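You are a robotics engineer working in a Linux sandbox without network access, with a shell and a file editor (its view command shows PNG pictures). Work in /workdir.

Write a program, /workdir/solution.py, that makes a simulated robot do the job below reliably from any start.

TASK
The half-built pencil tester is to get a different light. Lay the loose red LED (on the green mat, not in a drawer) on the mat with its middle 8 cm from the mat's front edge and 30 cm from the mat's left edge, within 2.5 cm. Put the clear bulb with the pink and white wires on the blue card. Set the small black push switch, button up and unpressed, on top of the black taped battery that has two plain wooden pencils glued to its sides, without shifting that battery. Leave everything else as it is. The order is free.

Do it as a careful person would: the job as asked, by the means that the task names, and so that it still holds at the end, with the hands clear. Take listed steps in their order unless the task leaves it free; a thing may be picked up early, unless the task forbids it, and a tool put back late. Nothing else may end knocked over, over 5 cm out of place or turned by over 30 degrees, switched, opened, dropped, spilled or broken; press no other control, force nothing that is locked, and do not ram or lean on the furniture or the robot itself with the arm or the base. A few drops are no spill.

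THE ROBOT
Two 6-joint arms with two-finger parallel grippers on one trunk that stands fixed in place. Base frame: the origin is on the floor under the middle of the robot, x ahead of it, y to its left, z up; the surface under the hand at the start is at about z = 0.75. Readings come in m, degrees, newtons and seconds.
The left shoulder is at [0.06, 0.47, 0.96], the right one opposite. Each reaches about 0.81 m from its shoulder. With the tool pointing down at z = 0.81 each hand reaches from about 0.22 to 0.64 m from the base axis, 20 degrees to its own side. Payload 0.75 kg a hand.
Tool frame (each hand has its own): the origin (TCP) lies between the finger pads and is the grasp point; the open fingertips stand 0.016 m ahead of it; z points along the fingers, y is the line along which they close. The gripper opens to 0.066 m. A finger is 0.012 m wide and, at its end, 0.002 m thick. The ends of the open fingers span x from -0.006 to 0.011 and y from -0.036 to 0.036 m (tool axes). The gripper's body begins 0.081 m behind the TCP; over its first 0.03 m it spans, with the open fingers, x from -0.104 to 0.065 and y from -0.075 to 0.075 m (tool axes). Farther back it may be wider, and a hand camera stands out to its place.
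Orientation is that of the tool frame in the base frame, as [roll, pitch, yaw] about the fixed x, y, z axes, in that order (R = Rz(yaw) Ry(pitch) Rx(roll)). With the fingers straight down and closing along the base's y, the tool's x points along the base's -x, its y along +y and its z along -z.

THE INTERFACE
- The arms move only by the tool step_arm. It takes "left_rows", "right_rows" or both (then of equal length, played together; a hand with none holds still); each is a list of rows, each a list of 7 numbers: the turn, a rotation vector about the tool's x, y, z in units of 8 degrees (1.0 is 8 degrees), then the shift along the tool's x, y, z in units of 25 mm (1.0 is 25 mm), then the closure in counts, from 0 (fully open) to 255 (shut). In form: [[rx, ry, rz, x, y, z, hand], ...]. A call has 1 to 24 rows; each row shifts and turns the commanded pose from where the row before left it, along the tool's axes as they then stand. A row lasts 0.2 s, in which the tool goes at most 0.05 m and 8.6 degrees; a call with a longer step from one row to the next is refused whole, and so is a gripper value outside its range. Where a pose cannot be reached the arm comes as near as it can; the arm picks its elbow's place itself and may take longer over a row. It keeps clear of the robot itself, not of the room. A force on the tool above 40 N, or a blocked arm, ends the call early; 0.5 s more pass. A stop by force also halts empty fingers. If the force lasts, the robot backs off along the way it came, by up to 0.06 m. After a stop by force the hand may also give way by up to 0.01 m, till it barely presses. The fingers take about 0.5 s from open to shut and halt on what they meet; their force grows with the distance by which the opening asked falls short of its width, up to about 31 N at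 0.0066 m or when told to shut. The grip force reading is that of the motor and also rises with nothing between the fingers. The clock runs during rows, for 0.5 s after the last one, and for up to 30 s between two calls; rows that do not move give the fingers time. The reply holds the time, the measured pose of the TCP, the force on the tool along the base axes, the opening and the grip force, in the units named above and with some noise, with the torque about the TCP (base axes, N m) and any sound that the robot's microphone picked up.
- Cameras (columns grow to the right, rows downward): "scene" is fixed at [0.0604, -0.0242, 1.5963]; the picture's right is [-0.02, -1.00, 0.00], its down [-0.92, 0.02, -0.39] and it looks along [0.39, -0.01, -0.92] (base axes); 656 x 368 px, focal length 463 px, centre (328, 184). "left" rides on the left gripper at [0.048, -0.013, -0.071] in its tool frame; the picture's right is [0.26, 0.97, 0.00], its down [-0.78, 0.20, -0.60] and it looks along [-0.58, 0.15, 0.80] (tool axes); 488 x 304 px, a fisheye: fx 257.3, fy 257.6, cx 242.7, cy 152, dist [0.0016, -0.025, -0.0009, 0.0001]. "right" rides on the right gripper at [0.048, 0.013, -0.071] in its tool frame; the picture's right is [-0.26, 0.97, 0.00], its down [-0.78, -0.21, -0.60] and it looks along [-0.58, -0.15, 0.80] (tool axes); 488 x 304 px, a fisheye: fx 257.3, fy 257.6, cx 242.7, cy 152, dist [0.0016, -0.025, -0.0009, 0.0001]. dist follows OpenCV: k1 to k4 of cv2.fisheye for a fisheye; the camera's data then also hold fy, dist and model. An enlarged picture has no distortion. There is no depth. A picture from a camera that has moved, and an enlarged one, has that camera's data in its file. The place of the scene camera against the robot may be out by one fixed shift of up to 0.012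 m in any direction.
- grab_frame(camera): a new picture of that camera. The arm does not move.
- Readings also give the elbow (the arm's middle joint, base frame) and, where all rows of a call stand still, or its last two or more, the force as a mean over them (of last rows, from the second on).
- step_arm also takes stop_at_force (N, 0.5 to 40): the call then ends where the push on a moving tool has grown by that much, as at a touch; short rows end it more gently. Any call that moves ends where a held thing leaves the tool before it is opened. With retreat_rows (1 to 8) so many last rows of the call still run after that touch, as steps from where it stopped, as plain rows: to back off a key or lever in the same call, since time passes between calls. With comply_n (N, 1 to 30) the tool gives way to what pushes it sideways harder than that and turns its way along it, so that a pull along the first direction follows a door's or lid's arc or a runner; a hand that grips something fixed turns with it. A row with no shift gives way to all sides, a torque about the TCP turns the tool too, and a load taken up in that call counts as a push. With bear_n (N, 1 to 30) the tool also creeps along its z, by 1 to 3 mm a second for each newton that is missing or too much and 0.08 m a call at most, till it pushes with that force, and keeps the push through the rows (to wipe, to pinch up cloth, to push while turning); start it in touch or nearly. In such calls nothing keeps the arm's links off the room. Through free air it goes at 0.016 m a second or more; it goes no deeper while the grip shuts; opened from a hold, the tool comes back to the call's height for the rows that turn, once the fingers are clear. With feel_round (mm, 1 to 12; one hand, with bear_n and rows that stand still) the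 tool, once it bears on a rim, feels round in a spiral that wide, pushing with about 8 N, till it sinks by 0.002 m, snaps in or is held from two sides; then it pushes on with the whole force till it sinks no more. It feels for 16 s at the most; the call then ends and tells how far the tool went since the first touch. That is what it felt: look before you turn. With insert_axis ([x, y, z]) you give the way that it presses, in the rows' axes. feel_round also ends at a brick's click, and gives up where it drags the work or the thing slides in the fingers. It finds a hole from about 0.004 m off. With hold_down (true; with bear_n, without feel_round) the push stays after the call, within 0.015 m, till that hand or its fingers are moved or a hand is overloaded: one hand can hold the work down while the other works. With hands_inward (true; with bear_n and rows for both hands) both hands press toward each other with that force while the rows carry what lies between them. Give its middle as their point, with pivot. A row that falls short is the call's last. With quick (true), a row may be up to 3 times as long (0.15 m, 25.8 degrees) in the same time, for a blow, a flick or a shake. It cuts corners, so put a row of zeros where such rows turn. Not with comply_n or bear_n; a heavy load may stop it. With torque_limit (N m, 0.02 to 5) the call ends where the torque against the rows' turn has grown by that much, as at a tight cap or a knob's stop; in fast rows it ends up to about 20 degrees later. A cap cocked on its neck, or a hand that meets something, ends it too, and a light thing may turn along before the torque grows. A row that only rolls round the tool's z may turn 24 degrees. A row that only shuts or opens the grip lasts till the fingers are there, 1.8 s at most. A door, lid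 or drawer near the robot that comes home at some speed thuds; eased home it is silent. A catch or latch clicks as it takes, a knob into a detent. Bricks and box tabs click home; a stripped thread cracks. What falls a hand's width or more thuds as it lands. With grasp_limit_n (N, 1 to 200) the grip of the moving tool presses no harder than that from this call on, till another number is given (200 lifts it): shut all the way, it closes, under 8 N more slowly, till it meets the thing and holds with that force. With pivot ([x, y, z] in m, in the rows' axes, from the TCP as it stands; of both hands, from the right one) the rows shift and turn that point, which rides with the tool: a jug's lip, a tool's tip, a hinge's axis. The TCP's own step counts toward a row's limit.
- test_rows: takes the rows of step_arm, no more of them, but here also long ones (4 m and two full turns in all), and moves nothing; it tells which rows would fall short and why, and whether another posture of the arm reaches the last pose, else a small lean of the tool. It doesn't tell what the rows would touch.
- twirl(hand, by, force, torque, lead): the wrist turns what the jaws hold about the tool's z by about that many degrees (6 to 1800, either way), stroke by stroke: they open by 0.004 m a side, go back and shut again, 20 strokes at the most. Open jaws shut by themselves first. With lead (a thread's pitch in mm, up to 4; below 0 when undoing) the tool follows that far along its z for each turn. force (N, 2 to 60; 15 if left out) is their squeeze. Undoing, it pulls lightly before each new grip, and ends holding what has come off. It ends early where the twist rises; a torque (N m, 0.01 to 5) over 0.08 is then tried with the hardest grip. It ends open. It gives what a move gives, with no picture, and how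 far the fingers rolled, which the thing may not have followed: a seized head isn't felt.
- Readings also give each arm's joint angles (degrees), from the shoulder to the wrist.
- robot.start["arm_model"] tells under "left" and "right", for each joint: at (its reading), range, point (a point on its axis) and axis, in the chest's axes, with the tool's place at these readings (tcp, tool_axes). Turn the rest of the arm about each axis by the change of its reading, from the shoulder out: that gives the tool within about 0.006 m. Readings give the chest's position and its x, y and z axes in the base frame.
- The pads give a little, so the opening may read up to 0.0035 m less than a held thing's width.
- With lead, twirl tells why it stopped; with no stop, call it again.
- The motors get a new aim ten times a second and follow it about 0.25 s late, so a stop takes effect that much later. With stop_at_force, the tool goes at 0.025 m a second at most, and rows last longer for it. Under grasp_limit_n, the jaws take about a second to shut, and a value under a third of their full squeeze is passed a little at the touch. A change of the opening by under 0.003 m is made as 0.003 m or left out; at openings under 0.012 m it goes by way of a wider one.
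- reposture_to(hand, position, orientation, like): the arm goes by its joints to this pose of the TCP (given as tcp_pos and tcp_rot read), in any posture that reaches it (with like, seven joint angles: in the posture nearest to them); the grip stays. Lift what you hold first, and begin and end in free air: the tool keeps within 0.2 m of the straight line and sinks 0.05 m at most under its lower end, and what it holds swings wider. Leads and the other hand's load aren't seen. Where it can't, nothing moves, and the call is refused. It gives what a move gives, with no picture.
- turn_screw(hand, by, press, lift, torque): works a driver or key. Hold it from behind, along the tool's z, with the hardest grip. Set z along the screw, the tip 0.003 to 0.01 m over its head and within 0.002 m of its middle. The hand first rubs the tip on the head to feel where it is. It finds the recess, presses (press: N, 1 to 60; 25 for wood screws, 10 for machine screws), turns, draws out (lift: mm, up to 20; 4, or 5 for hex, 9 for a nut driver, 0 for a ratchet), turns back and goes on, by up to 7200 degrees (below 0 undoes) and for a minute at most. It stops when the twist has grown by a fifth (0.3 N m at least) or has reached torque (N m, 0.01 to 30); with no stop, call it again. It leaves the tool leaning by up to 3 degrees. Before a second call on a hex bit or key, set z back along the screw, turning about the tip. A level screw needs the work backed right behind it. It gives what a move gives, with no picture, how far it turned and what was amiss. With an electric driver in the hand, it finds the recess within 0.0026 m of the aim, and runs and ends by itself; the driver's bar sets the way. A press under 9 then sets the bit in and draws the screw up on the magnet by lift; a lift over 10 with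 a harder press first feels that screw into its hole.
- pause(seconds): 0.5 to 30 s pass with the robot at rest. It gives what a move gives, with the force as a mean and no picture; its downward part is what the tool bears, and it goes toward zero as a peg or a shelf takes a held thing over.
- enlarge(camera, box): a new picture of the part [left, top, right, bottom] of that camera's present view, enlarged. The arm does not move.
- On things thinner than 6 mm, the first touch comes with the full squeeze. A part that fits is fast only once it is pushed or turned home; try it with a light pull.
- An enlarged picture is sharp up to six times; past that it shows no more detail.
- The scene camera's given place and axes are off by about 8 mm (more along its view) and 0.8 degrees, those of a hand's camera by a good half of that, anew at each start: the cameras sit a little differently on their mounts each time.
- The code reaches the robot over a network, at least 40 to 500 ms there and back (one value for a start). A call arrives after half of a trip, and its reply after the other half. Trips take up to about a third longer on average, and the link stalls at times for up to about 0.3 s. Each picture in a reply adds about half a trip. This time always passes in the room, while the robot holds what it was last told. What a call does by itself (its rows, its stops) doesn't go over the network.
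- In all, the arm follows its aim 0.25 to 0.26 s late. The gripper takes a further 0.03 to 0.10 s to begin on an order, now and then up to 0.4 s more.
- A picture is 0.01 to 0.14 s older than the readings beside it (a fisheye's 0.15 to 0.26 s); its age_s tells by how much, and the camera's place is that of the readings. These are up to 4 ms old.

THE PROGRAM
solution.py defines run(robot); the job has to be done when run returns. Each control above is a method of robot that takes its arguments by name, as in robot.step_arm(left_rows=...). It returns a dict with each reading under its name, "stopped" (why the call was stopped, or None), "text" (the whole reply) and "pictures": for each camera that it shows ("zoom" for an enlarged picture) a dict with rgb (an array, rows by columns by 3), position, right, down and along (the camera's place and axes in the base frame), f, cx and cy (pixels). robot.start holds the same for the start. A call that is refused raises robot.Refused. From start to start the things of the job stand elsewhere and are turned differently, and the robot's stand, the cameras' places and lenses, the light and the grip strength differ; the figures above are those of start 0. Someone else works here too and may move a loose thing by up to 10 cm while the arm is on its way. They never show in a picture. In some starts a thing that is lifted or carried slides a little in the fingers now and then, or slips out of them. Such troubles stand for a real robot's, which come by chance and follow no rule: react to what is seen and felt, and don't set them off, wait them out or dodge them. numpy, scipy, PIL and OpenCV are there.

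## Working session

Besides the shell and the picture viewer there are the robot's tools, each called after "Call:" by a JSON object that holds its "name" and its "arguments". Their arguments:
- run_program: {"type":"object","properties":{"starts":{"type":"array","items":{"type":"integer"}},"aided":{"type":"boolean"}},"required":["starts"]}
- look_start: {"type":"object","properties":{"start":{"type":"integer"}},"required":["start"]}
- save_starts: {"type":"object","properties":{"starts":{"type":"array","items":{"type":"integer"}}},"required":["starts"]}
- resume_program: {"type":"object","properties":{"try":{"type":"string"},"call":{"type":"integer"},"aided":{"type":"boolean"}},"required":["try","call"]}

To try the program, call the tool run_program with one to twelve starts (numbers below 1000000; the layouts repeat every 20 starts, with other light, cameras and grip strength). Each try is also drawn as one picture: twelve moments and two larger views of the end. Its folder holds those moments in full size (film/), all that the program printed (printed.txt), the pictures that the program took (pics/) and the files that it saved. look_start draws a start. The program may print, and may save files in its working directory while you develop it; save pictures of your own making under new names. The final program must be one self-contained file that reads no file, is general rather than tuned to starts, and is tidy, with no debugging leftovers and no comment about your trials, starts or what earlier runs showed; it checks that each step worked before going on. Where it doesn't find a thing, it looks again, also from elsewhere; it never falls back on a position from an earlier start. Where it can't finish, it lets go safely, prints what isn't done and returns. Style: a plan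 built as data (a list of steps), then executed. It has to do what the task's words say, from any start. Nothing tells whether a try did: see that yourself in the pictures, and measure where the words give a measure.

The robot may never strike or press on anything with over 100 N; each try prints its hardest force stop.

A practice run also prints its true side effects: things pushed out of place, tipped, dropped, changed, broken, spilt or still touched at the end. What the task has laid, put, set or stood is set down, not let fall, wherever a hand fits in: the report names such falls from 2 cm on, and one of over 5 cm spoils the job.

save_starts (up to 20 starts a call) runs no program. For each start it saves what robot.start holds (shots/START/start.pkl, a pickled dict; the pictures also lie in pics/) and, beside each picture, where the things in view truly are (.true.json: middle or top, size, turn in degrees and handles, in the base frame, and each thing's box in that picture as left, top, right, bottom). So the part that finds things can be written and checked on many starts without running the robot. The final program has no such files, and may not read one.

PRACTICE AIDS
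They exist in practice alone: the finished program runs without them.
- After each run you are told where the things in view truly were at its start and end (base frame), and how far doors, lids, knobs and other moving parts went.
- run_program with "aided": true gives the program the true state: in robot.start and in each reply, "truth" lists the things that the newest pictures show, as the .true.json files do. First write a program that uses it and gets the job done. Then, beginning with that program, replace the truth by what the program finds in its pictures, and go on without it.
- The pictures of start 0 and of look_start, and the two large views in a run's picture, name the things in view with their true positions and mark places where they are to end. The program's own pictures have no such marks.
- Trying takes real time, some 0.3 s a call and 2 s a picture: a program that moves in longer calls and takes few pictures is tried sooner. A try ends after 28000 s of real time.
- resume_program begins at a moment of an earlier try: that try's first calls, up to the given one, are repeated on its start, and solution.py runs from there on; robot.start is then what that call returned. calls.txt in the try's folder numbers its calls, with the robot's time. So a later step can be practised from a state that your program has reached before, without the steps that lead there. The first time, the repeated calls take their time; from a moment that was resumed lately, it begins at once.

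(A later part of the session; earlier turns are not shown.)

```bash
cd /workdir; cat parts/c_arm.py
```

```text
# ---------------------------------------------------------------- arms

JOINTS = [0, 1, 3, 4, 5, 6]
WRIST_TO_TIP = 0.216


class Chain:
    """Kinematics of one arm, from the base frame to the fingertips, as its motors read."""

    def __init__(self, start, side):
        model = start["arm_model"][side]
        self.home = np.radians(model["at"])[JOINTS]
        self.limits = np.radians(model["range"])[JOINTS]
        self.points = np.array(model["point"])[JOINTS] + start["chest position"]
        axes = unit(np.array(model["axis"])[JOINTS])
        self.axes, self.crosses = axes, np.cross(np.eye(3), axes[:, None])
        tool = Rotation.from_matrix(np.transpose(model["tool_axes"])).as_matrix()
        self.tip = pose(tool, start[side + "_tcp_pos"]) @ pose(position=TIP)

    def _frames(self, joints):
        frames = [np.eye(4)]
        for cross, point, angle in zip(self.crosses, self.points, joints - self.home):
            rotation = np.eye(3) + np.sin(angle) * cross + (1 - np.cos(angle)) * cross @ cross
            frames.append(frames[-1] @ pose(rotation, point - rotation @ point))
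        return np.array(frames)

    def forward(self, joints):
        return self._frames(joints)[-1] @ self.tip

    def inverse(self, goal, joints):
        """The joint angles near the given ones that reach a pose, or None."""
        for _ in range(25):
            frames = self._frames(joints)
            tip = frames[-1] @ self.tip
            miss = np.r_[goal[:3, 3] - tip[:3, 3], turn_between(tip, goal)]
            if np.abs(miss).max() < 1e-6:
                return joints
            axes = np.einsum("nij,nj->ni", frames[:-1, :3, :3], self.axes)
            points = np.einsum("nij,nj->ni", frames[:-1, :3, :3], self.points) + frames[:-1, :3, 3]
            slope = np.hstack([np.cross(axes, tip[:3, 3] - points), axes])
            step = slope @ np.linalg.solve(slope.T @ slope + 1e-7 * np.eye(6), miss)
            joints = joints + step * min(1.0, 0.5 / np.abs(step).max())
        return None

    def friction(self, joints):
        """How far each joint's command must lead it to move it down, and up, its range."""
        frames = self._frames(joints)
        elbow, wrist = ((frames[k] @ [*self.points[k], 1])[:2] for k in (2, 4))
        reach = np.linalg.norm(wrist - self.points[1, :2]) - 0.51
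        lever = np.linalg.norm(wrist - elbow) - 0.28
        return np.radians([[-0.16, -2.75 - 4.4 * reach, -0.75, -0.16, -0.24, -0.18],
                           [0.14, -0.3 - 1.16 * reach, 0.05 - 2.5 * lever, 0.2, 0.22, 0.17]])

    def wrist(self, goals):
        """From the shoulder to the wrist, for one pose or many."""
        return goals[..., :3, 3] - WRIST_TO_TIP * goals[..., :3, 2] - self.points[1]

    def roll(self, goals):
        """About how far the hand is rolled from the middle of its range."""
        return wrap(heading(goals[..., :3, 1]) - heading(self.wrist(goals)) - np.pi / 2)

    def posture(self, goal):
        """The elbow-up posture for a pose if it leaves every joint some play, or None."""
        wrist = self.wrist(goal)
        swing = wrap(heading(wrist) - heading(self.points[4] - self.points[1]))
        joints = self.home.copy()
        joints[0] += swing * self.axes[0, 2]
        roll = wrap(heading(goal[:2, 1]) - heading(self.tip[:2, 1]) - swing)
        joints[5] += roll * np.sign(self.axes[5, 2])
        joints = self.inverse(goal, joints)
        if joints is None:
            return None
        joints[5] = wrap(joints[5])
        play = np.minimum(joints - self.limits[:, 0], self.limits[:, 1] - joints)
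        fine = (play > np.radians([5, 4, 16, 90, 6, 4])).all() and joints[4] > np.radians(12)
        return joints if fine else None


def finger_outline(opening):
    """Points round the outline of both fingertips (tip frame), each with a neighbour along it."""
    points = []
    for side in (-1, 1):
        back = np.array([-TIP_HALF_WIDTH, side * (opening / 2 - 0.00015), 0])
        front = back * [-1, 1, 1]
        outer = front + [0, side * 0.0015, 0]
        corners = [back + 0.012 * np.array([-0.354, side * 0.086, -1]), back, front, outer,
                   outer + 0.006 * np.array([0.221, side * 0.42, -1])]
        for first, second, count in zip(corners, corners[1:], (10, 12, 3, 8)):
            for share in (np.arange(count) + 0.5) / count:
                points.append([first + (second - first) * s for s in (share, share + 0.01 * side)])
    return np.array(points)


def finger_points(opening, length, margin=0.0):
    """Points that fill the end of each finger (tip frame), grown by a margin."""
    along, out, up = lattice(np.linspace(0, 1, 7), np.linspace(0, 1, 3), np.linspace(0, length, 9)).T
    x = (2 * along - 1) * (TIP_HALF_WIDTH + margin) + up * (0.575 * along - 0.354)
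    y = opening / 2 - margin + out * (0.0015 + 2 * margin + 0.42 * up)
    return np.array([np.column_stack([x, side * y, -up]) for side in (-1, 1)])


class Hand:
    """One arm with its gripper and camera. Poses are those of the fingertips in the mat frame."""

    def __init__(self, robot, side, start):
        self.robot, self.side = robot, side
        self.chain = Chain(start, side)
        self.learnt = np.zeros((2, 6))      # corrections to the joints' friction
        self.grip, self.parked = 0.0, False
        self._read(start)
        self.command = self.reading
        self.mount = self.stated_mount = None
        self.set_base(np.eye(4))

    def set_base(self, base):
        self.level, self.tilt, self.shift = base[:3, :3], base[:3, :3], base[:3, 3]

    def _true(self, reading):
        return pose(self.tilt @ reading[:3, :3], self.level @ reading[:3, 3] + self.shift)

    def _as_read(self, true):
        reading = true.copy()
        reading[..., :3, :3] = self.tilt.T @ true[..., :3, :3]
        reading[..., :3, 3] = (true[..., :3, 3] - self.shift) @ self.level
        return reading

    def _read(self, reply):
        axes = Rotation.from_euler("xyz", reply[self.side + "_tcp_rot"], degrees=True).as_matrix()
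        self.reading = pose(axes, reply[self.side + "_tcp_pos"]) @ pose(position=TIP)
        rounded = np.radians(reply[self.side + "_joint angles"])[JOINTS]
        exact = self.chain.inverse(self.reading, rounded)
        self.joints = rounded if exact is None else exact
        self.opening = reply[self.side + "_opening"]
        self.squeeze = reply[self.side + "_grip_force"]

    @property
    def pose(self):
        return self._true(self.reading)

    def strain(self, goals):
        """How hard poses are to reach: 0 for easy, 1 for barely, infinite for not at all."""
        readings = self._as_read(goals)
        reach = np.linalg.norm(self.chain.wrist(readings), axis=-1)
        roll = np.degrees(np.abs(self.chain.roll(readings)))
        strain = np.maximum((reach - 0.545) / 0.047, (roll - 130) / 28).clip(0) ** 2
        return np.where((strain < 1) & (reach > 0.25), strain, np.inf)

    def sweep(self, start, end):
        """Poses from one to another of the same lean, along which the wrist goes straight."""
        readings = self._as_read(np.array([start, end]))
        wrists = self.chain.wrist(readings)
        angle = np.diff(self.chain.roll(readings))[0] + wrap(np.diff(heading(wrists))[0])
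        rest = turn_between(pose(turn([0, 0, angle])) @ start, end)
        first, last = (each[:3, 3] - WRIST_TO_TIP * each[:3, 2] for each in (start, end))
        length = np.linalg.norm(end[:3, 3] - start[:3, 3]) + 0.1 * abs(angle)
        poses = []
        for share in np.linspace(0, 1, int(length / 0.01) + 2):
            axes = turn(rest * share) @ turn([0, 0, angle * share]) @ start[:3, :3]
            poses.append(pose(axes, first + (last - first) * share + WRIST_TO_TIP * axes[:, 2]))
        return np.array(poses)

    # -- moving

    def _play(self, commands, **options):
        """Sends the arm through commanded poses, one row for each or more where they are far."""
        rows, to_tool, at = [], pose(position=-TIP), self.command
        for command in commands:
            step = np.linalg.inv(at @ to_tool) @ command @ to_tool
            vector = Rotation.from_matrix(step[:3, :3]).as_rotvec()
            parts = int(max(np.linalg.norm(step[:3, 3]) / 0.048,
                            np.linalg.norm(vector) / np.radians(8.4))) + 1
            for part in range(parts):
                shift = turn(-vector * part / parts) @ step[:3, 3] / parts
                rows.append([*np.degrees(vector) / parts / 8, *shift / 0.025, self.grip])
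            at = command
        for first in range(0, len(rows), 24):
            chunk = np.array(rows[first:first + 24]).tolist()
            reply = self.robot.step_arm(**{self.side + "_rows": chunk}, **options)
            self._read(reply)
            if reply["stopped"]:
                self.command = self.reading
                raise Trouble(f"the {self.side} arm was stopped: {reply['stopped']}")
        self.command = at

    def move(self, *goals, learn=True):
        """Goes straight through poses; each joint's command leads it by its friction."""
        before, joints, at = self.joints, self.joints, self.reading
        aim = self.chain.inverse(self.command, joints)
        aim = joints if aim is None else aim
        commands, ways = [], np.zeros(6, int)
        for goal in map(self._as_read, goals):
            if self.chain.posture(goal) is None:
                raise Trouble(f"the {self.side} arm cannot reach there")
            vector, shift = turn_between(at, goal), goal[:3, 3] - at[:3, 3]
            count = int(max(np.linalg.norm(shift) / 0.012, np.linalg.norm(vector) / 0.11)) + 1
            for share in np.arange(1, count + 1) / count:
                between = pose(turn(vector * share) @ at[:3, :3], at[:3, 3] + shift * share)
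                wanted = self.chain.inverse(between, joints)
                if wanted is None:
                    raise Trouble(f"the {self.side} arm cannot get there")
                lead = self.chain.friction(wanted) + self.learnt
                moves = np.abs(wanted - joints) > np.radians([0.03, 0.03, 0.05, 0.1, 0.08, 0.2])
                ways = np.where(moves, np.sign(wanted - joints), ways).astype(int)
                aim = np.where(moves, wanted + np.where(ways > 0, lead[1], lead[0]), aim)
                joints = np.where(moves, wanted, joints)
                commands.append(self.chain.forward(aim))
            at = goal
        self._play(commands + commands[-1:] * 2)
        for joint in np.flatnonzero(learn & (np.abs(joints - before) > np.radians(0.3))):
            self.learnt[int(ways[joint] > 0), joint] += 0.5 * (joints[joint] - self.joints[joint])
        self.learnt = np.clip(self.learnt, -np.radians(0.8), np.radians(0.8))

    def land(self, goal, within):
        """Sinks onto a pose from a centimetre above it, pressing lightly, and does so again where
        it lands wide; steps much shorter than that are lost in friction. Gives what is left over."""
        aim = lifted(goal, -0.001)
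        for attempts_left in reversed(range(5)):
            self.move(aim, learn=False)
            self.look()
            miss = self.pose[:3, 3] - goal[:3, 3]
            wide = np.linalg.norm(miss[:2]) > within
            if not attempts_left or not (wide or miss[2] > 0.0012):
                return miss
            if wide:
                self.move(lifted(self.pose, 0.01))
            aim = pose(position=-0.7 * miss * [wide, wide, miss[2] > 0]) @ aim
            aim[2, 3] = max(aim[2, 3], goal[2, 3] - 0.004)

    def swing(self, reading):
        """Goes by its joints to a pose (base frame) high above the table."""
        joints = self.chain.posture(reading)
        if joints is None:
            raise Trouble(f"the {self.side} arm cannot reach there")
        tool = reading @ pose(position=-TIP)
        self._read(self.robot.reposture_to(
            hand=self.side, position=tool[:3, 3].tolist(),
            orientation=Rotation.from_matrix(tool[:3, :3]).as_euler("xyz", degrees=True).tolist(),
            like=np.degrees(np.insert(joints, 2, 0)).tolist()))
        self.command, self.parked = reading, False

    def hover(self, goal):
        """Swings to well above a pose, drawn in as far as the reach demands."""
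        reading = self._as_read(lifted(goal, 0.12 - goal[2, 3]))
        wrist = self.chain.wrist(reading)
        reading[:2, 3] -= unit(wrist[:2]) * max(0, np.linalg.norm(wrist) - 0.57)
        self.swing(reading)

    def park(self):
        """Goes out to its own side, out of the scene camera's way."""
        if not self.parked:
            self.swing(pose(FINGERS_DOWN, [0.27, 0.56 if self.side == "left" else -0.52, 0.96]))
            self.parked = True

    def withdraw(self):
        """Rises straight up from its work and parks."""
        if self.grip == 255:
            self.set_opening(0.016)
        if self.pose[2, 3] < 0.05:
            self._play([lifted(self.command, 0.07 - self.pose[2, 3])])
        self.hover(self.pose)
        self.park()

    def holds(self, width):
        return self.grip == 255 and width - 0.0037 < self.opening < width + 0.003

    def set_opening(self, opening, **options):
        self.grip = float(np.clip(255 * (1 - opening / FULL_OPENING), 0, 255))
        self._play([self.command] * 2, **options)

    # -- seeing

    def _enlarge(self, whole, points):
        pixels = whole.pixels(points)
        low = np.clip(pixels.min(0), 0, whole.size - 20)
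        high = np.clip(pixels.max(0), low + 20, whole.size)
        reply = self.robot.enlarge(camera=self.side, box=[int(value) for value in (*low, *high)])
        return View(reply["pictures"]["zoom"])

    def calibrate(self):
        """Finds how the camera sits on the gripper from the outline of the fingertips."""
        self.set_opening(0.044)
        self._read(self.robot.pause(seconds=0.5))
        whole = View(self.robot.grab_frame(camera=self.side)["pictures"][self.side])
        whole.pose = self.stated_mount = np.linalg.inv(self.reading) @ whole.given
        view = self._enlarge(whole, lattice([-0.024, 0.02], [-0.042, 0.042], [0]))
        view.pose = self.stated_mount
        outline, light = finger_outline(self.opening), np.log(view.rgb[..., 1] + np.float32(8))
        shift = np.zeros(3)
        for step, count, blur in ((0.0012, 9, 3.5), (0.0004, 4, 1.6), (0.00012, 4, 0.9)):
            span = np.arange(-count, count + 1) * step
            shifts = shift + lattice(span, span, span * 2.5) @ self.stated_mount[:3, :3].T
            pixels = view.pixels(outline - shifts[:, None, None])
            outward = unit(pixels[:, :, 1] - pixels[:, :, 0])[..., ::-1] * [1, -1] * blur
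            smooth = cv2.GaussianBlur(light, (0, 0), blur)
            outside, inside = (ndimage.map_coordinates(
                smooth, (pixels[:, :, 0] + side * outward).T[::-1], order=1, mode="nearest")
                for side in (1, -1))
            contrast = np.clip(outside - inside, -0.5, 0.6)
            best = contrast.mean(0).argmax()
            shift = shifts[best]
        if np.mean(contrast[:, best] > 0.12) < 0.75:
            raise Trouble(f"the {self.side} camera does not make out its fingertips")
        self.mount = pose(position=shift) @ self.stated_mount

    def look(self, first=False):
        """Takes a picture and learns from the grid in it where the hand truly is."""
        view = View(self.robot.grab_frame(camera=self.side)["pictures"][self.side])
        self.reading = view.given @ np.linalg.inv(self.stated_mount)
        guess, rays = self.pose @ self.mount, line_rays(view)
        camera = None if first else fit_grid(guess, rays)
        if camera is None and rays.shape[1]:
            camera = fit_grid(search_grid(guess, rays, np.radians(9), 0.02), rays)
        if camera is None:
            raise Trouble(f"the {self.side} camera does not make out the mat's grid")
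        view.pose = anchor_on_edges(view, camera) if first else camera
        true = view.pose @ np.linalg.inv(self.mount)
        self.tilt = true[:3, :3] @ self.reading[:3, :3].T
        self.shift = true[:3, 3] - self.level @ self.reading[:3, 3]
        self._hide_fingers(view)
        return view

    def close_up(self, whole, place, radius):
        """An enlarged picture of what lies round a place that `whole` has just shown."""
        view = self._enlarge(whole, np.array(place) + lattice(*[[-radius, radius]] * 2, [0]))
        view.pose = self._true(view.given @ np.linalg.inv(self.stated_mount)) @ self.mount
        self._hide_fingers(view)
        return view

    def _hide_fingers(self, view):
        tips = view.pose @ np.linalg.inv(self.mount)
        for finger in finger_points(self.opening + 0.0015, 0.06, 0.0005):
            finger[:, 1] -= np.sign(finger[:, 1]) * 0.08 * finger[:, 2]
            pixels = view.pixels(placed(tips, finger)).clip(-9000, 9000).astype(np.int32)
            cv2.fillConvexPoly(view.clear, cv2.convexHull(pixels), 0)
```

```bash
cd /workdir; cat parts/d_map.py parts/e_plan.py
```

```text
# ---------------------------------------------------------------- finding the things

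def band(outlines, near, far, heights, pitch=0.8):
    """Points at a height, or several, between two distances outside outlines, all in mm."""
    found = []
    for outline in map(np.float32, outlines):
        low, high = (outline.min(0) - abs(far)) // pitch, (outline.max(0) + abs(far)) // pitch
        points = lattice(*map(np.arange, low, high + 2)).astype(float) * pitch
        found += [(x, y) for x, y in points
                  if near <= -cv2.pointPolygonTest(outline, (x, y), True) <= far]
    return np.array([(x, y, z) for x, y in found for z in np.atleast_1d(heights)]) / 1000


def stroke(*points):
    return [*points, *points[-2:0:-1]]


def box(back, front, half_width, middle=0.0):
    return [(back, middle - half_width), (front, middle - half_width),
            (front, middle + half_width), (back, middle + half_width)]


@dataclass(eq=False)
class Shape:
    """What a thing looks like. Each clue names a kind of surface, the points (in the thing's own
    frame) where it shows, and points round them where it does not."""
    name: str
    clues: list
    grain: float = 0.0012       # cell size of the first, coarse search
    sides: tuple = (1,)         # -1 stands for lying on its other side
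    reversible: bool = False    # it looks the same turned end for end
    enough: float = 0.47        # least score of a sighting

    def __post_init__(self):
        points = np.vstack([inside for _, inside, _ in self.clues]) * [1, 1, 0]
        self.middle = (points.min(0) + points.max(0)) / 2
        self.radius = np.linalg.norm(points, axis=1).max()
        self.span = np.linalg.norm(points - self.middle, axis=1).max()


INSIDE = -99
HEAD = [stroke((-1.8, 0), (1.8, 0))]
LED_LEGS = [stroke((-7, 0), (-29, 0))]
PINK_WIRE = [(-12.5, -6.5), (-15.5, -8.4), (-20, -8.8), (-33, -8.8), (-40, -9.7), (-46, -12.7),
             (-51, -17.5), (-54.3, -24), (-56.3, -31), (-58, -45), (-57.7, -53)]
WHITE_WIRE = [(-4.5, 0.9), (-10, 0), (-16.7, -4.8), (-26, -9), (-30.5, -12), (-34, -16.5),
              (-36, -23), (-38.8, -39.5), (-37.5, -48)]
PINK_START, WHITE_START = [stroke(*PINK_WIRE[:4])], [stroke(*WHITE_WIRE[:4])]
SWITCH_BODY = [[(9, 3), (5.6, 6.25), (-5.6, 6.25), (-9, 3), (-9, -3), (-5.6, -6.25), (5.6, -6.25),
                (9, -3)]]
SWITCH_TABS = [box(12, 15.5, 2.6), box(-15.5, -12, 2.6)]
PENCILS = [[(x, y + side * 17.3) for x, y in ((-98, -3.6), (50, -3.6), (63, -1), (63, 1), (50, 3.6),
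                                              (-98, 3.6))] for side in (-1, 1)]
BATTERY_BODY = [box(-24, 29, 13.3)]
CARD_OUTLINE = [box(-55, 55, 30)]
BATTERY_TOP, CARD_TOP = 0.018, 0.0008

LED = Shape("red LED", [
    ("red", band(HEAD, 1.2, 2.2, 2.6, 0.5), band(HEAD, 3.4, 5, 2.6)),
    ("solid", band(HEAD, 1.4, 2.4, 2.6, 0.5), band(HEAD, 3.4, 5, 2.6)),
    ("solid", band(LED_LEGS, 0.7, 1.7, 2, 0.6), band(LED_LEGS, 2.8, 4.2, 2))])
BULB = Shape("wired bulb", [
    ("solid", band(HEAD, 0, 2.4, 2.6, 0.5), band(HEAD, 3.4, 5, 2.6)),
    ("pink", band(PINK_START, 0, 0.5, 1, 0.5), band(PINK_START, 1.8, 3, 1)),
    ("grey", band(WHITE_START, 0, 0.45, 1.3, 0.5), band(WHITE_START, 1.6, 2.6, 1.3))],
    sides=(1, -1), enough=0.43)
SWITCH = Shape("push switch", [
    ("solid", band(SWITCH_BODY, -1.6, 0, (0.5, 5.3)), band(SWITCH_BODY, 1.5, 4, 2.7)),
    ("dark", band(SWITCH_BODY, INSIDE, -1, 5.3, 1.5), band(SWITCH_BODY, 3, 6, 2.7, 1.5)),
    ("solid", band(SWITCH_TABS, INSIDE, 0, 2.5, 0.7), band(SWITCH_TABS, 1, 2.6, 2.5))],
    reversible=True)
SWITCH_ON_TOP = Shape("push switch", [
    ("light", band(SWITCH_TABS, INSIDE, 0, 2.5, 0.7), band(SWITCH_BODY, INSIDE, -1, 5.3)),
    ("light", band(SWITCH_TABS, INSIDE, 0, 2.5, 0.7), band(SWITCH_TABS, 1, 2.6, 2.5))],
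    reversible=True, enough=0.3)
BATTERY = Shape("battery", [
    ("wood", band(PENCILS, -2, 0, 9, 1), band(PENCILS, 0.5, 2.5, 9, 1)),
    ("solid", band([box(-24, -20, 9), box(25, 29, 9)], INSIDE, 0, (2, 16), 1),
     band([box(-29, -25, 9), box(30, 34, 9)], INSIDE, 0, (2, 16), 1)),
    ("grey", band(BATTERY_BODY, INSIDE, -2, 16, 2),
     band([box(-75, -45, 8), box(45, 60, 8)], INSIDE, 0, 9, 2))], grain=0.0025)
CARD = Shape("blue card", [
    ("card", band(CARD_OUTLINE, -3, -0.5, 0, 1), band(CARD_OUTLINE, 0.5, 3, 0, 1))],
    grain=0.003, reversible=True, enough=0.55)


def ramp(values, low, high):
    return np.clip((values - low) / (high - low), 0, 1)


def surfaces(rgb):
    """How much each pixel looks like each kind of surface, from 0 to 1."""
    red, green, blue = np.moveaxis(rgb.astype(np.float32), -1, 0)
    total = red + green + blue + 30
    mat = is_green(rgb)
    light = total / (np.median(total[mat]) if mat.any() else 280)
    purple = (red + blue - 2 * green) / total
    covered = ramp(purple, -0.32, -0.1)
    card = covered * ramp(np.minimum(0.55 * (blue - red), blue - green) / total, 0.04, 0.08)
    solid, reddish = covered - card, ramp(purple, 0.04, 0.16)
    pink = ramp(np.minimum(purple, (red - green) / total), 0, 0.055)
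    wood = solid * (1 - reddish) * ramp((red - blue) / total, 0.03, 0.08)
    return {"solid": solid, "card": card, "red": reddish, "pink": pink, "wood": wood,
            "grey": solid * (1 - np.maximum(pink, wood)), "dark": solid * ramp(light, 1.4, 0.9),
            "light": ramp(np.log(light), -0.6, 1.1)}


@dataclass
class Sighting:
    pose: np.ndarray    # of the thing's own frame, whose origin is on what it lies on
    side: int = 1
    score: float = 1.0

    @property
    def place(self):
        return self.pose[:3, 3]

    def carry(self, points):
        """Takes points from the thing's own frame to the mat frame."""
        return (points * [1, self.side, 1]) @ self.pose[:3, :3].T + self.place

    def agrees_with(self, other):
        return (np.linalg.norm(self.place - other.place) < 0.012
                and np.linalg.norm(turn_between(self.pose, other.pose)) < np.radians(20))


def lying(x, y, yaw, level=0.0):
    return pose(turn([0, 0, yaw]), [x, y, level])


class Map:
    """Pictures from one camera position, laid flat on a level plane; rows run along x."""

    def __init__(self, views, low, high, cell, level=0.0):
        self.low, self.cell, self.level = np.array(low), cell, level
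        self.eye = views[0].pose[:3, 3]
        axes = [np.arange(a, b, cell) for a, b in zip(low, high)]
        self.points = np.stack(np.meshgrid(*axes, [level], indexing="ij"), -1)[:, :, 0]
        self.rgb = np.zeros(self.points.shape, np.uint8)
        self.seen = np.zeros(self.points.shape[:2], np.float32)
        for view in views:
            pixels = view.pixels(self.points).astype(np.float32)
            clear = cv2.remap(view.clear, pixels, None, cv2.INTER_LINEAR) == 255
            self.rgb[clear] = cv2.remap(view.rgb, pixels, None, cv2.INTER_LINEAR)[clear]
            self.seen[clear] = 1
        self.kinds = {kind: image * self.seen for kind, image in surfaces(self.rgb).items()}
        self.kinds["seen"], self.blurred = self.seen, {}

    @classmethod
    def around(cls, views, place, radius, cell):
        return cls(views, place[:2] - radius, place[:2] + radius, cell, place[2])

    def _flatten(self, points):
        """Where points above the plane show on it."""
        stretch = (self.eye[2] - self.level) / (self.eye[2] - points[..., 2:])
        return self.eye[:2] + (points[..., :2] - self.eye[:2]) * stretch

    def _image(self, kind, blur):
        if (kind, blur) not in self.blurred:
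            self.blurred[kind, blur] = cv2.GaussianBlur(self.kinds[kind], (0, 0), blur / self.cell)
        return self.blurred[kind, blur]

    def sample(self, kind, points, blur=0.0002):
        cells = (self._flatten(points) - self.low) / self.cell
        return ndimage.map_coordinates(self._image(kind, blur), np.moveaxis(cells, -1, 0), order=1)

    def _scores(self, shape, side, level, places, blur):
        """How well a shape fits at each (x, y, yaw). A hidden clue counts as a weak one."""
        turns = (turn(places[:, 2:] * [0, 0, 1]) * [1, side, 1]).transpose(0, 2, 1)
        shifts = places[:, None] * [1, 1, 0] + [0, 0, level]
        scores = 1.0
        for kind, *patches in shape.clues:
            seen, shown = (np.array([self.sample(what, points @ turns + shifts, blur).mean(1)
                                     for points in patches]) for what in ("seen", kind))
            inside, around = shown / np.maximum(seen, 0.01)
            trust = ramp(seen.min(0), 0.1, 0.5)
            scores = scores * np.maximum(trust * (inside - around) + (1 - trust) * 0.25, 0.002)
        return scores ** (1 / len(shape.clues))

    def refine(self, shape, guess):
        """The best fit of a shape within a few millimetres of a guess."""
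        best = np.array([*guess.place[:2], heading(guess.pose[:2, 0])])
        steps = lattice(*[np.arange(-2, 3)] * 3) * [1, 1, 1.5 / shape.radius]
        for step in shape.grain * np.array([0.8, 0.4, 0.4, 0.15]):
            places = best + steps * step
            scores = self._scores(shape, guess.side, guess.place[2], places, 0.8 * step)
            best = places[scores.argmax()]
        return Sighting(lying(*best, guess.place[2]), guess.side, scores.max())

    def _candidates(self, shape, count):
        """Where a shape fits best in a coarse search over all places and turns."""
        skip = max(1, round(shape.grain / self.cell))
        grain, middle = skip * self.cell, self.points.mean((0, 1))
        half = int((shape.radius + 0.01) / grain)
        options = list(product(shape.sides, np.radians(np.arange(0, 360, 7.5))))
        best, choice = -np.inf, 0
        for index, (side, yaw) in enumerate(options):
            there, scores = Sighting(pose(turn([0, 0, yaw]), middle), side), 1.0
            for kind, *patches in shape.clues:
                kernel = np.zeros((2 * half + 1,) * 2, np.float32)
                for sign, points in zip((1, -1), patches):
                    cells = np.rint((self._flatten(there.carry(points)) - middle[:2]) / grain)
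                    cells = np.clip(cells.astype(int), -half, half) + half
                    np.add.at(kernel, tuple(cells.T), sign / len(points))
                image = np.ascontiguousarray(self._image(kind, 0.6 * grain)[::skip, ::skip])
                contrast = cv2.filter2D(image, -1, kernel, borderType=cv2.BORDER_CONSTANT)
                scores = scores * np.maximum(contrast, 0.02)
            best, choice = np.maximum(scores, best), np.where(scores > best, index, choice)
        peaks = np.argwhere(best == ndimage.maximum_filter(best, 5))
        for cell in peaks[np.argsort(-best[tuple(peaks.T)])[:count]]:
            side, yaw = options[choice[tuple(cell)]]
            yield Sighting(lying(*self.low + cell * grain, yaw, self.level), side)

    def find(self, shape, known=None):
        """The best sighting of a shape on this map, or None; `known` is where it last was."""
        if known is not None:
            again = self.refine(shape, Sighting(lifted(known.pose, self.level - known.place[2]),
                                                known.side))
            if again.score > shape.enough + 0.1:
                return again
        fits = [self.refine(shape, guess) for guess in self._candidates(shape, 6)]
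        best = max(fits, key=lambda fit: fit.score)
        return best if best.score > shape.enough else None


# ---------------------------------------------------------------- choosing how to move a part

@dataclass(eq=False)
class Part:
    """A thing that is carried, and how it is held."""
    shape: Shape
    width: float            # between the fingers
    waist: float            # height at which the pads meet it
    tips: float             # height of the fingertips over what it lies on
    body: np.ndarray        # points that it covers
    trail: np.ndarray       # the same with all that hangs on it


def covered_by(outlines, margin):
    return band(outlines, INSIDE, margin, 0, 1.5)


WIRES = [stroke(*PINK_WIRE), stroke(*WHITE_WIRE)]
LED_PART = Part(LED, 0.0052, 0.0026, 0.0, covered_by(HEAD + LED_LEGS, 4.5),
                covered_by(HEAD + LED_LEGS, 3))
BULB_PART = Part(BULB, 0.0052, 0.0026, 0.0, covered_by(HEAD, 4.5), covered_by(HEAD + WIRES, 2))
SWITCH_PART = Part(SWITCH, 0.0125, 0.0038, 0.0013, covered_by(SWITCH_BODY + SWITCH_TABS, 4),
                   covered_by(SWITCH_BODY + SWITCH_TABS, 1))


class Relief:
    """How high things stand on the mat, as far as a picture tells."""

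    def __init__(self, overview, battery, part, found):
        self.low, self.cell = overview.low, overview.cell
        solid = (overview.kinds["solid"] > 0.6) & on_mat(overview.points, 0.003)
        self.heights = np.zeros(solid.shape, np.float32)
        self.heights[ndimage.binary_opening(solid, np.ones((2, 2)))] = 0.003
        self.heights[ndimage.binary_opening(solid, np.ones((6, 6)))] = 0.008
        self._stamp(found.carry(part.body), 0)
        self._stamp(battery.carry(covered_by(PENCILS, 0)), 0.013)
        self._stamp(battery.carry(covered_by(BATTERY_BODY, 0)), BATTERY_TOP)

    def _cells(self, points):
        cells = np.rint((points[..., :2] - self.low) / self.cell).astype(int)
        return tuple(np.moveaxis(np.clip(cells, 0, np.array(self.heights.shape) - 1), -1, 0))

    def _stamp(self, points, height):
        mask = np.zeros(self.heights.shape, bool)
        mask[self._cells(points)] = True
        self.heights[ndimage.binary_dilation(mask, np.ones((3, 3)))] = height

    def at(self, points, spread=0.0):
        """The greatest height within a distance of each point."""
        size = 2 * int(spread / self.cell) + 1
        return ndimage.maximum_filter(self.heights, size)[self._cells(points)]

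    def crowding(self, poses, points):
        """A cost for each pose, by how deep the points (of its frame) would be in other things."""
        points = placed(poses, points)
        depth = (self.heights[self._cells(points)] - np.maximum(points[..., 2], 0) - 0.001).clip(0)
        return np.where(depth.max(-1) > 0.004, np.inf, 100 * depth.sum(-1) ** 0.7)


@dataclass
class Leg:
    """One pick and one set-down."""
    hand: Hand
    hold: np.ndarray        # the fingertips' pose in the part's frame, once it is held
    reach: np.ndarray       # the same as the fingers close; they turn a skewed part straight
    opening: float
    spot: np.ndarray        # where the part goes, in the frame of `onto`
    onto: Shape = None      # what it is set on, or None for the mat


def holds(part):
    """Ways to hold a part, as (the fingertips' pose in its frame, cost)."""
    pad = finger_points(0, 0.008)[0] * [1, 0, 1]
    for flip, lean in product((0, np.pi), np.radians([0, 8, -8, 16, -16, 23, -23, -30])):
        axes = turn([0, 0, flip]) @ FINGERS_DOWN @ turn([0, lean, 0])
        height = part.tips + TIP_HALF_WIDTH * abs(np.sin(lean))
        points = placed(pose(axes, [0, 0, height]), pad)
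        touching = points[np.abs(points[:, 2] - part.waist) < 0.0006, 0]
        yield pose(axes, [-(touching.min() + touching.max()) / 2, 0, height]), 5 * lean ** 2


def resting_level(place, card):
    if not on_mat(place):
        return -MAT_THICKNESS
    on_card = (np.abs(np.linalg.solve(card.pose, [*place, 1])[:2]) < [0.055, 0.03]).all()
    return CARD_TOP if on_card else 0.0


def waysides(part, relief, card):
    """Free places on the mat where a part can be put down to be taken up anew."""
    places = lattice(np.arange(0.06, 0.33, 0.02), np.arange(-0.48, -0.11, 0.02), [0])
    places = [place for place in places[relief.at(places, 0.028) == 0]
              if np.linalg.norm(place - card.place) > 0.085]
    poses = np.array([lying(x, y, yaw) for x, y, _ in places
                      for yaw in np.radians(np.arange(0, 360, 15))]).reshape(-1, 4, 4)
    return poses[relief.crowding(poses, part.trail[::4]) == 0]


def plan_leg(hands, step, found, support, relief, card):
    """The best next leg for a part: straight to its place, or to where that gets easier."""
    part = step.part
    spots, liking = (np.array(each) for each in zip(*step.spots(found)))
    goals, stops = support.pose @ spots, waysides(part, relief, card)

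    def way(poses):
        turned = wrap(heading(poses[:, :3, 0]) - heading(found.pose[:3, 0]))
        return 0.1 * np.abs(turned) + np.linalg.norm(poses[:, :3, 3] - found.place, axis=1)

    direct, first_legs, second_legs = [], [], []
    for hand, (hold, cost) in product(hands, holds(part)):
        fingers = finger_points(part.width + RELEASE_ROOM, 0.02, 0.001).reshape(-1, 3)
        finish = liking + hand.strain(goals @ hold)
        if step.onto is not BATTERY:
            finish = finish + relief.crowding(goals @ hold, fingers)
        pause = hand.strain(stops @ hold)
        second_legs.append(pause + cost + finish.min())
        for skew, room in product(np.radians([0, 12, -12, 24, -24]), (0.011, 0.007)):
            reach, opening = lying(0, 0, skew) @ hold, part.width + room + 0.012 * abs(skew)
            fingers = np.vstack([*finger_points(opening, 0.02, 0.001),
                                 *finger_points(opening - room / 2, 0.02)])
            pick = (cost + 4 * abs(skew) + 100 * (0.011 - room) + hand.strain(found.pose @ reach)
                    + relief.crowding(found.pose @ reach, fingers))
            if np.isfinite(pick):
                costs = pick + finish + way(goals)
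                direct.append((costs.min(), Leg(hand, hold, reach, opening,
                                                spots[costs.argmin()], step.onto)))
                first_legs.append((pick + pause, (hand, hold, reach, opening)))
    onward = np.min(second_legs, 0) + 2 * way(stops) + 1.5
    options = direct + [((costs + onward).min(), Leg(*grip, stops[(costs + onward).argmin()]))
                        for costs, grip in first_legs if len(stops)]
    cost, leg = min(options, key=lambda option: option[0], default=(np.inf, None))
    if not np.isfinite(cost):
        raise Trouble(f"there is no clear way to move the {part.shape.name}")
    return leg
```

```bash
cd /workdir; cat parts/f_run.py dev/debug.py dev/load.py
```

```text
# ---------------------------------------------------------------- the plan

@dataclass(eq=False)
class Step:
    words: str
    part: Part
    onto: Shape             # what the part goes on, or None for the mat
    spots: callable         # gives (pose on that, dislike) for each good way to lie there
    reached: callable       # tells whether a sighting, in the frame of that, will do


LED_GOAL = np.array([0.08, -0.30, 0.0])
LED_MIDDLE = np.array([-0.0137, 0.0, 0.0])


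def led_spots(found):
    return [(lying(*LED_GOAL[:2], yaw) @ pose(position=-LED_MIDDLE), 0.0)
            for yaw in np.radians(np.arange(0, 360, 15))]


def led_reached(found):
    return np.linalg.norm((found.carry(LED_MIDDLE) - LED_GOAL)[:2]) < 0.012


def bulb_spots(found):
    """The bulb a little off the card's middle, its wires along the card the other way."""
    return [(lying(0, 0, flip + skew, CARD_TOP) @ lying(0.024, 0, found.side * np.radians(-40)),
             2 * abs(skew))
            for flip, skew in product((0, np.pi), np.radians(np.arange(-90, 90, 10)))]


def bulb_reached(found):
    return (np.abs(found.place[:2]) < [0.04, 0.022]).all()


def switch_spots(found):
    """Beside the lead that crosses the battery's top."""
    return [(lying(0.008, -0.0035, flip + skew, BATTERY_TOP), 3 * abs(skew - 0.1))
            for flip, skew in product((0, np.pi), np.radians([-10, 0, 10, 20, 30]))]


def switch_reached(found):
    return found.place[2] > 0.01 and (np.abs(found.place[:2]) < [0.018, 0.009]).all()


PLAN = [
    Step("put the wired bulb on the blue card", BULB_PART, CARD, bulb_spots, bulb_reached),
    Step("lay the red LED on its place on the mat", LED_PART, None, led_spots, led_reached),
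    Step("set the push switch on the battery", SWITCH_PART, BATTERY, switch_spots, switch_reached),
]


# ---------------------------------------------------------------- carrying it out

class Worker:
    def __init__(self, robot):
        self.hands = [Hand(robot, side, robot.start) for side in ("left", "right")]
        self.park()
        self.camera = SceneCamera(robot)
        for hand, y in zip(self.hands, (-0.15, -0.42)):
            hand.set_base(self.camera.base)
            hand.hover(pose(FINGERS_DOWN, [0.1, y, 0]))
            hand.calibrate()
            hand.look(first=True)
            hand.park()
        self.views, self.overview, self.sightings, self.earlier = [], None, {}, {}

    def park(self):
        for hand in self.hands:
            hand.park()

    # -- looking

    def survey(self):
        """Takes new pictures of the whole mat, with both arms out of the way."""
        self.park()
        self.views = self.camera.survey()
        self.overview = Map(self.views, *WORK_AREA, 0.0006)
        self.earlier.update(self.sightings)
        self.sightings = {None: Sighting(np.eye(4))}

    def _find(self, views, chart, shape):
        found = chart.find(shape, self.earlier.get(shape))
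        if found is None and shape is SWITCH:
            top = lifted(self.locate(BATTERY).pose, BATTERY_TOP)
            found = Map.around(views, top[:3, 3], 0.045, 0.0003).find(SWITCH_ON_TOP)
        return found

    def locate(self, shape):
        if shape not in self.sightings:
            found = self._find(self.views, self.overview, shape)
            if found is None:
                raise Trouble(f"the {shape.name} is not to be seen")
            self.sightings[shape] = found
        return self.sightings[shape]

    def track(self, hand, shape, known):
        """Finds a thing anew through a hand's camera, near where it was; or gives None."""
        view = hand.look()
        if shape.span < 0.04:
            view = hand.close_up(view, known.carry(shape.middle), shape.span + 0.01)
        chart = Map.around([view], known.place, shape.radius + 0.015, shape.grain / 5)
        found = chart.find(shape, known)
        if found is not None and shape.reversible and found.pose[:3, 0] @ known.pose[:3, 0] < 0:
            found.pose = found.pose @ lying(0, 0, np.pi)
        return found

    def confirm(self, hand, shape, known):
        """Makes sure that a thing has stayed where it was, and gives its exact place."""
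        found = self.track(hand, shape, known)
        if found is None or not found.agrees_with(known):
            raise Trouble(f"the {shape.name} is no longer where it was")
        return found

    # -- handling

    def pick(self, part, found, leg):
        """Grasps a part; gives where it lay and the fingertips' pose in its frame."""
        hand = leg.hand
        hand.set_opening(leg.opening)
        hand.hover(found.pose @ leg.reach)
        hand.look()
        for height in (0.036, 0.022, 0.01):
            hand.move(lifted(found.pose @ leg.reach, height))
            found = self.confirm(hand, part.shape if found.place[2] < 0.01 else SWITCH_ON_TOP, found)
        miss = hand.land(found.pose @ leg.reach, 0.0022)
        if miss[2] > 0.002 or np.linalg.norm(miss[:2]) > 0.0035:
            raise Trouble(f"the fingers do not get down beside the {part.shape.name}")
        hand.set_opening(0, grasp_limit_n=GRIP_FORCE)
        self.check_hold(hand, part)
        offset = (hand.pose - found.pose @ leg.reach)[:3, 3] @ found.pose[:3, :3]
        return found, pose(position=offset * [1, 0, 1]) @ leg.hold

    def check_hold(self, hand, part):
        if not hand.holds(part.width):
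            raise Trouble(f"the {part.shape.name} is not between the fingers")

    def carry(self, hand, part, hold, goal, relief):
        """Takes a held part to just above its goal, low but clear of all on the way."""
        hand.move(lifted(hand.pose, CARRY_CLEARANCE))
        path = hand.sweep(hand.pose, goal @ hold)
        parts = path @ np.linalg.inv(hold)
        under = np.maximum(relief.at(placed(parts, part.trail), 0.008).max(1),
                           relief.at(path[:, :3, 3], 0.022))
        heights = ndimage.maximum_filter1d(under.clip(0.003), 3) + CARRY_CLEARANCE
        path[:, 2, 3] += heights - parts[:, 2, 3]
        for stretch in np.array_split(path, len(path) // 12 + 1):
            self.check_hold(hand, part)
            hand.look()
            hand.move(*stretch)

    def set_down(self, hand, part, hold, goal, within):
        hand.look()
        hand.move(lifted(goal @ hold, 0.008))
        self.check_hold(hand, part)
        hand.look()
        hand.land(goal @ hold, within)
        hand.set_opening(part.width + RELEASE_ROOM)

    def transfer(self, part, found, leg, relief):
        hand, support = leg.hand, self.locate(leg.onto)
        found, hold = self.pick(part, found, leg)
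        try:
            self.carry(hand, part, hold, support.pose @ leg.spot, relief)
            if leg.onto is not None:
                self.confirm(hand, leg.onto, support)
            if leg.onto is BATTERY:
                self.track(hand, SWITCH_ON_TOP, Sighting(hand.pose @ np.linalg.inv(hold)))
            self.set_down(hand, part, hold, support.pose @ leg.spot,
                          0.002 if leg.onto is BATTERY else 0.005)
            hand.move(lifted(hand.pose, 0.03))
            self.track(hand, SWITCH_ON_TOP if leg.onto is BATTERY else part.shape, Sighting(support.pose @ leg.spot, found.side))
        except Trouble:
            if hand.holds(part.width):
                self.carry(hand, part, hold, found.pose, relief)
                self.set_down(hand, part, hold, found.pose, 0.005)
            raise

    def is_done(self, step):
        try:
            found, support = self.locate(step.part.shape), self.locate(step.onto)
        except Trouble:
            return False
        return step.reached(Sighting(np.linalg.inv(support.pose) @ found.pose, found.side))

    def advance(self, step):
        """Moves a step's part to its place, or one leg nearer to it."""
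        found, card = self.locate(step.part.shape), self.locate(CARD)
        if found.place[2] == 0:
            found.pose[2, 3] = resting_level(found.place, card)
        relief = Relief(self.overview, self.locate(BATTERY), step.part, found)
        leg = plan_leg(self.hands, step, found, self.locate(step.onto), relief, card)
        try:
            self.transfer(step.part, found, leg, relief)
        finally:
            leg.hand.withdraw()


def run(robot):
    worker = Worker(robot)
    attempts = dict.fromkeys(PLAN, 0)
    while True:
        worker.survey()
        pending = [step for step in PLAN if not worker.is_done(step)]
        step = next((step for step in pending if attempts[step] < 4), None)
        if step is None:
            break
        attempts[step] += 1
        try:
            worker.advance(step)
        except Trouble as trouble:
            print(f"{step.words}: {trouble}")
    for step in pending:
        print("Not done:", step.words)

import pickle as _pk
from PIL import Image as _Im
_log=[];_ims=[];_recs=[]
np.set_printoptions(precision=1,suppress=True,linewidth=200)
def _say(*a): _log.append(' '.join(str(x) for x in a))
def _d(P): return f'{P[:3,3]*1000} {np.degrees(heading(P[:3,0])):.0f}'
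def _wrap(cls,name,after):
    f=getattr(cls,name)
    def g(self,*a,**k):
        try: r=f(self,*a,**k)
        except Exception as e:
            _say('!!',name,repr(e));raise
        after(self,r,*a,**k);return r
    setattr(cls,name,g)
_last={}
_wrap(Hand,'_read',lambda s,r,rep:_last.update(t=rep['time_s'],F=rep[s.side+'_ft_force']))
_wrap(Hand,'move',lambda s,r,*g,**k:_say(f'{_last["t"]:.0f}s move',s.side[0],len(g),'to',_d(g[-1]),'miss',(s.pose-g[-1])[:3,3]*1000,f'{np.degrees(np.linalg.norm(turn_between(s.pose,g[-1]))):.1f}deg op {s.opening*1000:.1f}'))
_wrap(Hand,'set_opening',lambda s,r,o,**k:_say('open',o,'->',s.opening,s.squeeze))
_wrap(Hand,'calibrate',lambda s,r:_say('mount',(s.mount-s.stated_mount)[:3,3]*1000))
_wrap(Hand,'land',lambda s,r,*a:_say('LAND',r*1000))
_look=Hand.look
def _lk(self,*a,**k):
    p=self.pose
    try: v=_look(self,*a,**k)
    except Trouble as e: _say('!! look',e);raise
    _last['view']=v
    if np.linalg.norm((self.pose-p)[:3,3])>0.0015: _say('  look',(self.pose-p)[:3,3]*1000,np.degrees(turn_between(p,self.pose)))
    return v
Hand.look=_lk
_wrap(Hand,'close_up',lambda s,r,*a:_last.update(view=r))
def _tr(s,r,hand,shape,known,*a,**k):
    v=_last['view'];im=v.rgb.copy();im[v.clear==0]=im[v.clear==0]//2+np.uint8([70,0,70])
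    _recs.append((v.__dict__,shape.name,known.pose,known.side))
    if r is not None:
        for kind,a,b in shape.clues:
            for x,y in v.pixels(r.carry(a)): cv2.circle(im,(int(round(x)),int(round(y))),0,(255,128,0),1)
    cv2.putText(im,f'{len(_ims)} {shape.name} '+(f'{r.score:.2f}' if r else 'none'),(3,24),0,0.8,(255,255,0),2)
    _ims.append(cv2.resize(im,(300,300),interpolation=cv2.INTER_AREA))
    _say('  track',len(_ims)-1,shape.name,'none' if r is None else f'{_d(r.pose)} sc {r.score:.2f} d {(r.place-known.place)*1000} {np.degrees(wrap(heading(r.pose[:3,0])-heading(known.pose[:3,0]))):.0f}')
_wrap(Worker,'track',_tr)
_wrap(Worker,'advance',lambda *a:None)
_wrap(Map,'find',lambda s,r,sh,*a,**k:s.cell>0.00029 and s.eye[2]>0.4 and _say('  find',sh.name,'none' if r is None else f'{_d(r.pose)} sc {r.score:.2f} {r.side}'))
_surveys=[]
def _sv(s,r,*a,**k):
    _say('survey',len(_surveys));_Im.fromarray(s.overview.rgb[::-1,::-1]).save(f'survey{len(_surveys)}.jpg',quality=92);_surveys.append([{k:x for k,x in v.__dict__.items() if k!='clear'} for v in s.views] if len(_surveys)==0 else None);_last['views']=s.views
_wrap(Worker,'survey',_sv)
_pl=plan_leg
def plan_leg(hands,step,found,*a):
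    g=_pl(hands,step,found,*a)
    _say('PLAN',step.part.shape.name,g.hand.side,f'lean {np.degrees(np.arcsin(g.hold[2,0])):.0f} skew {np.degrees(turn_between(g.hold,g.reach)[2]):.0f} open {g.opening*1000:.0f} spot',_d(g.spot),g.onto and g.onto.name);return g
_run=run
def run(robot):
    try: _run(robot)
    finally:
        _say('end',_last.get('t'))
        open('log.txt','w').write('\n'.join(_log)+'\n');_pk.dump({'tracks':_recs,'first':_surveys[:1],'last':[{k:x for k,x in v.__dict__.items() if k!='clear'} for v in _last.get('views',[])]},open('recs.pkl','wb'))
        if _ims:
            ims=_ims+[_ims[0]*0]*(-len(_ims)%7)
            _Im.fromarray(np.vstack([np.hstack(ims[i:i+7]) for i in range(0,len(ims),7)])).save('tracks.jpg',quality=90)
import json,glob,numpy as np,os,sys
from PIL import Image
def pic(f):
    d=json.load(open(f[:-4]+'.json'));d={k:(np.array(v) if isinstance(v,list) else v) for k,v in d.items()}
    d['rgb']=np.array(Image.open(f).convert('RGB'));return d
class Replay:
    def __init__(s,run):
        s.f=[f for f in sorted(glob.glob(run+'/pics/*.png')) if not os.path.basename(f).startswith('000')]
    def grab_frame(s,camera): return {'pictures':{camera:pic(s.f.pop(0))}}
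    def enlarge(s,camera,box): return {'pictures':{'zoom':pic(s.f.pop(0))}}
def lib():
    import types
    m=types.ModuleType('m');sys.modules['m']=m
    exec(''.join(open(f).read() for f in sorted(glob.glob('/workdir/parts/*.py'))),m.__dict__);return m
def truth(s):
    th={}
    for c in ['scene','left','right']:
        for t in json.load(open(f'/workdir/shots/{s%20}/pics/000_{c}.true.json'))['things']:
            th.setdefault(t['name']+(' top' if 'top' in t else ''),t)
    m=th['craft mat top']['top'];org=np.array([m[0]+0.075-0.225,m[1]+0.3,0.753])
    return {k:(np.array(t['centre'])-org,t.get('yaw')) for k,t in th.items() if 'centre' in t},org
_D={}
def tiles(L,s):
    import pickle
    if not _D: _D.update(pickle.load(open('/workdir/dev/tiles.pkl','rb')))
    out=[]
    for d in _D[s]:
        v=L.View.__new__(L.View);v.__dict__=d;v.clear=np.full(v.rgb.shape[:2],255,np.uint8);out.append(v)
    return out
```

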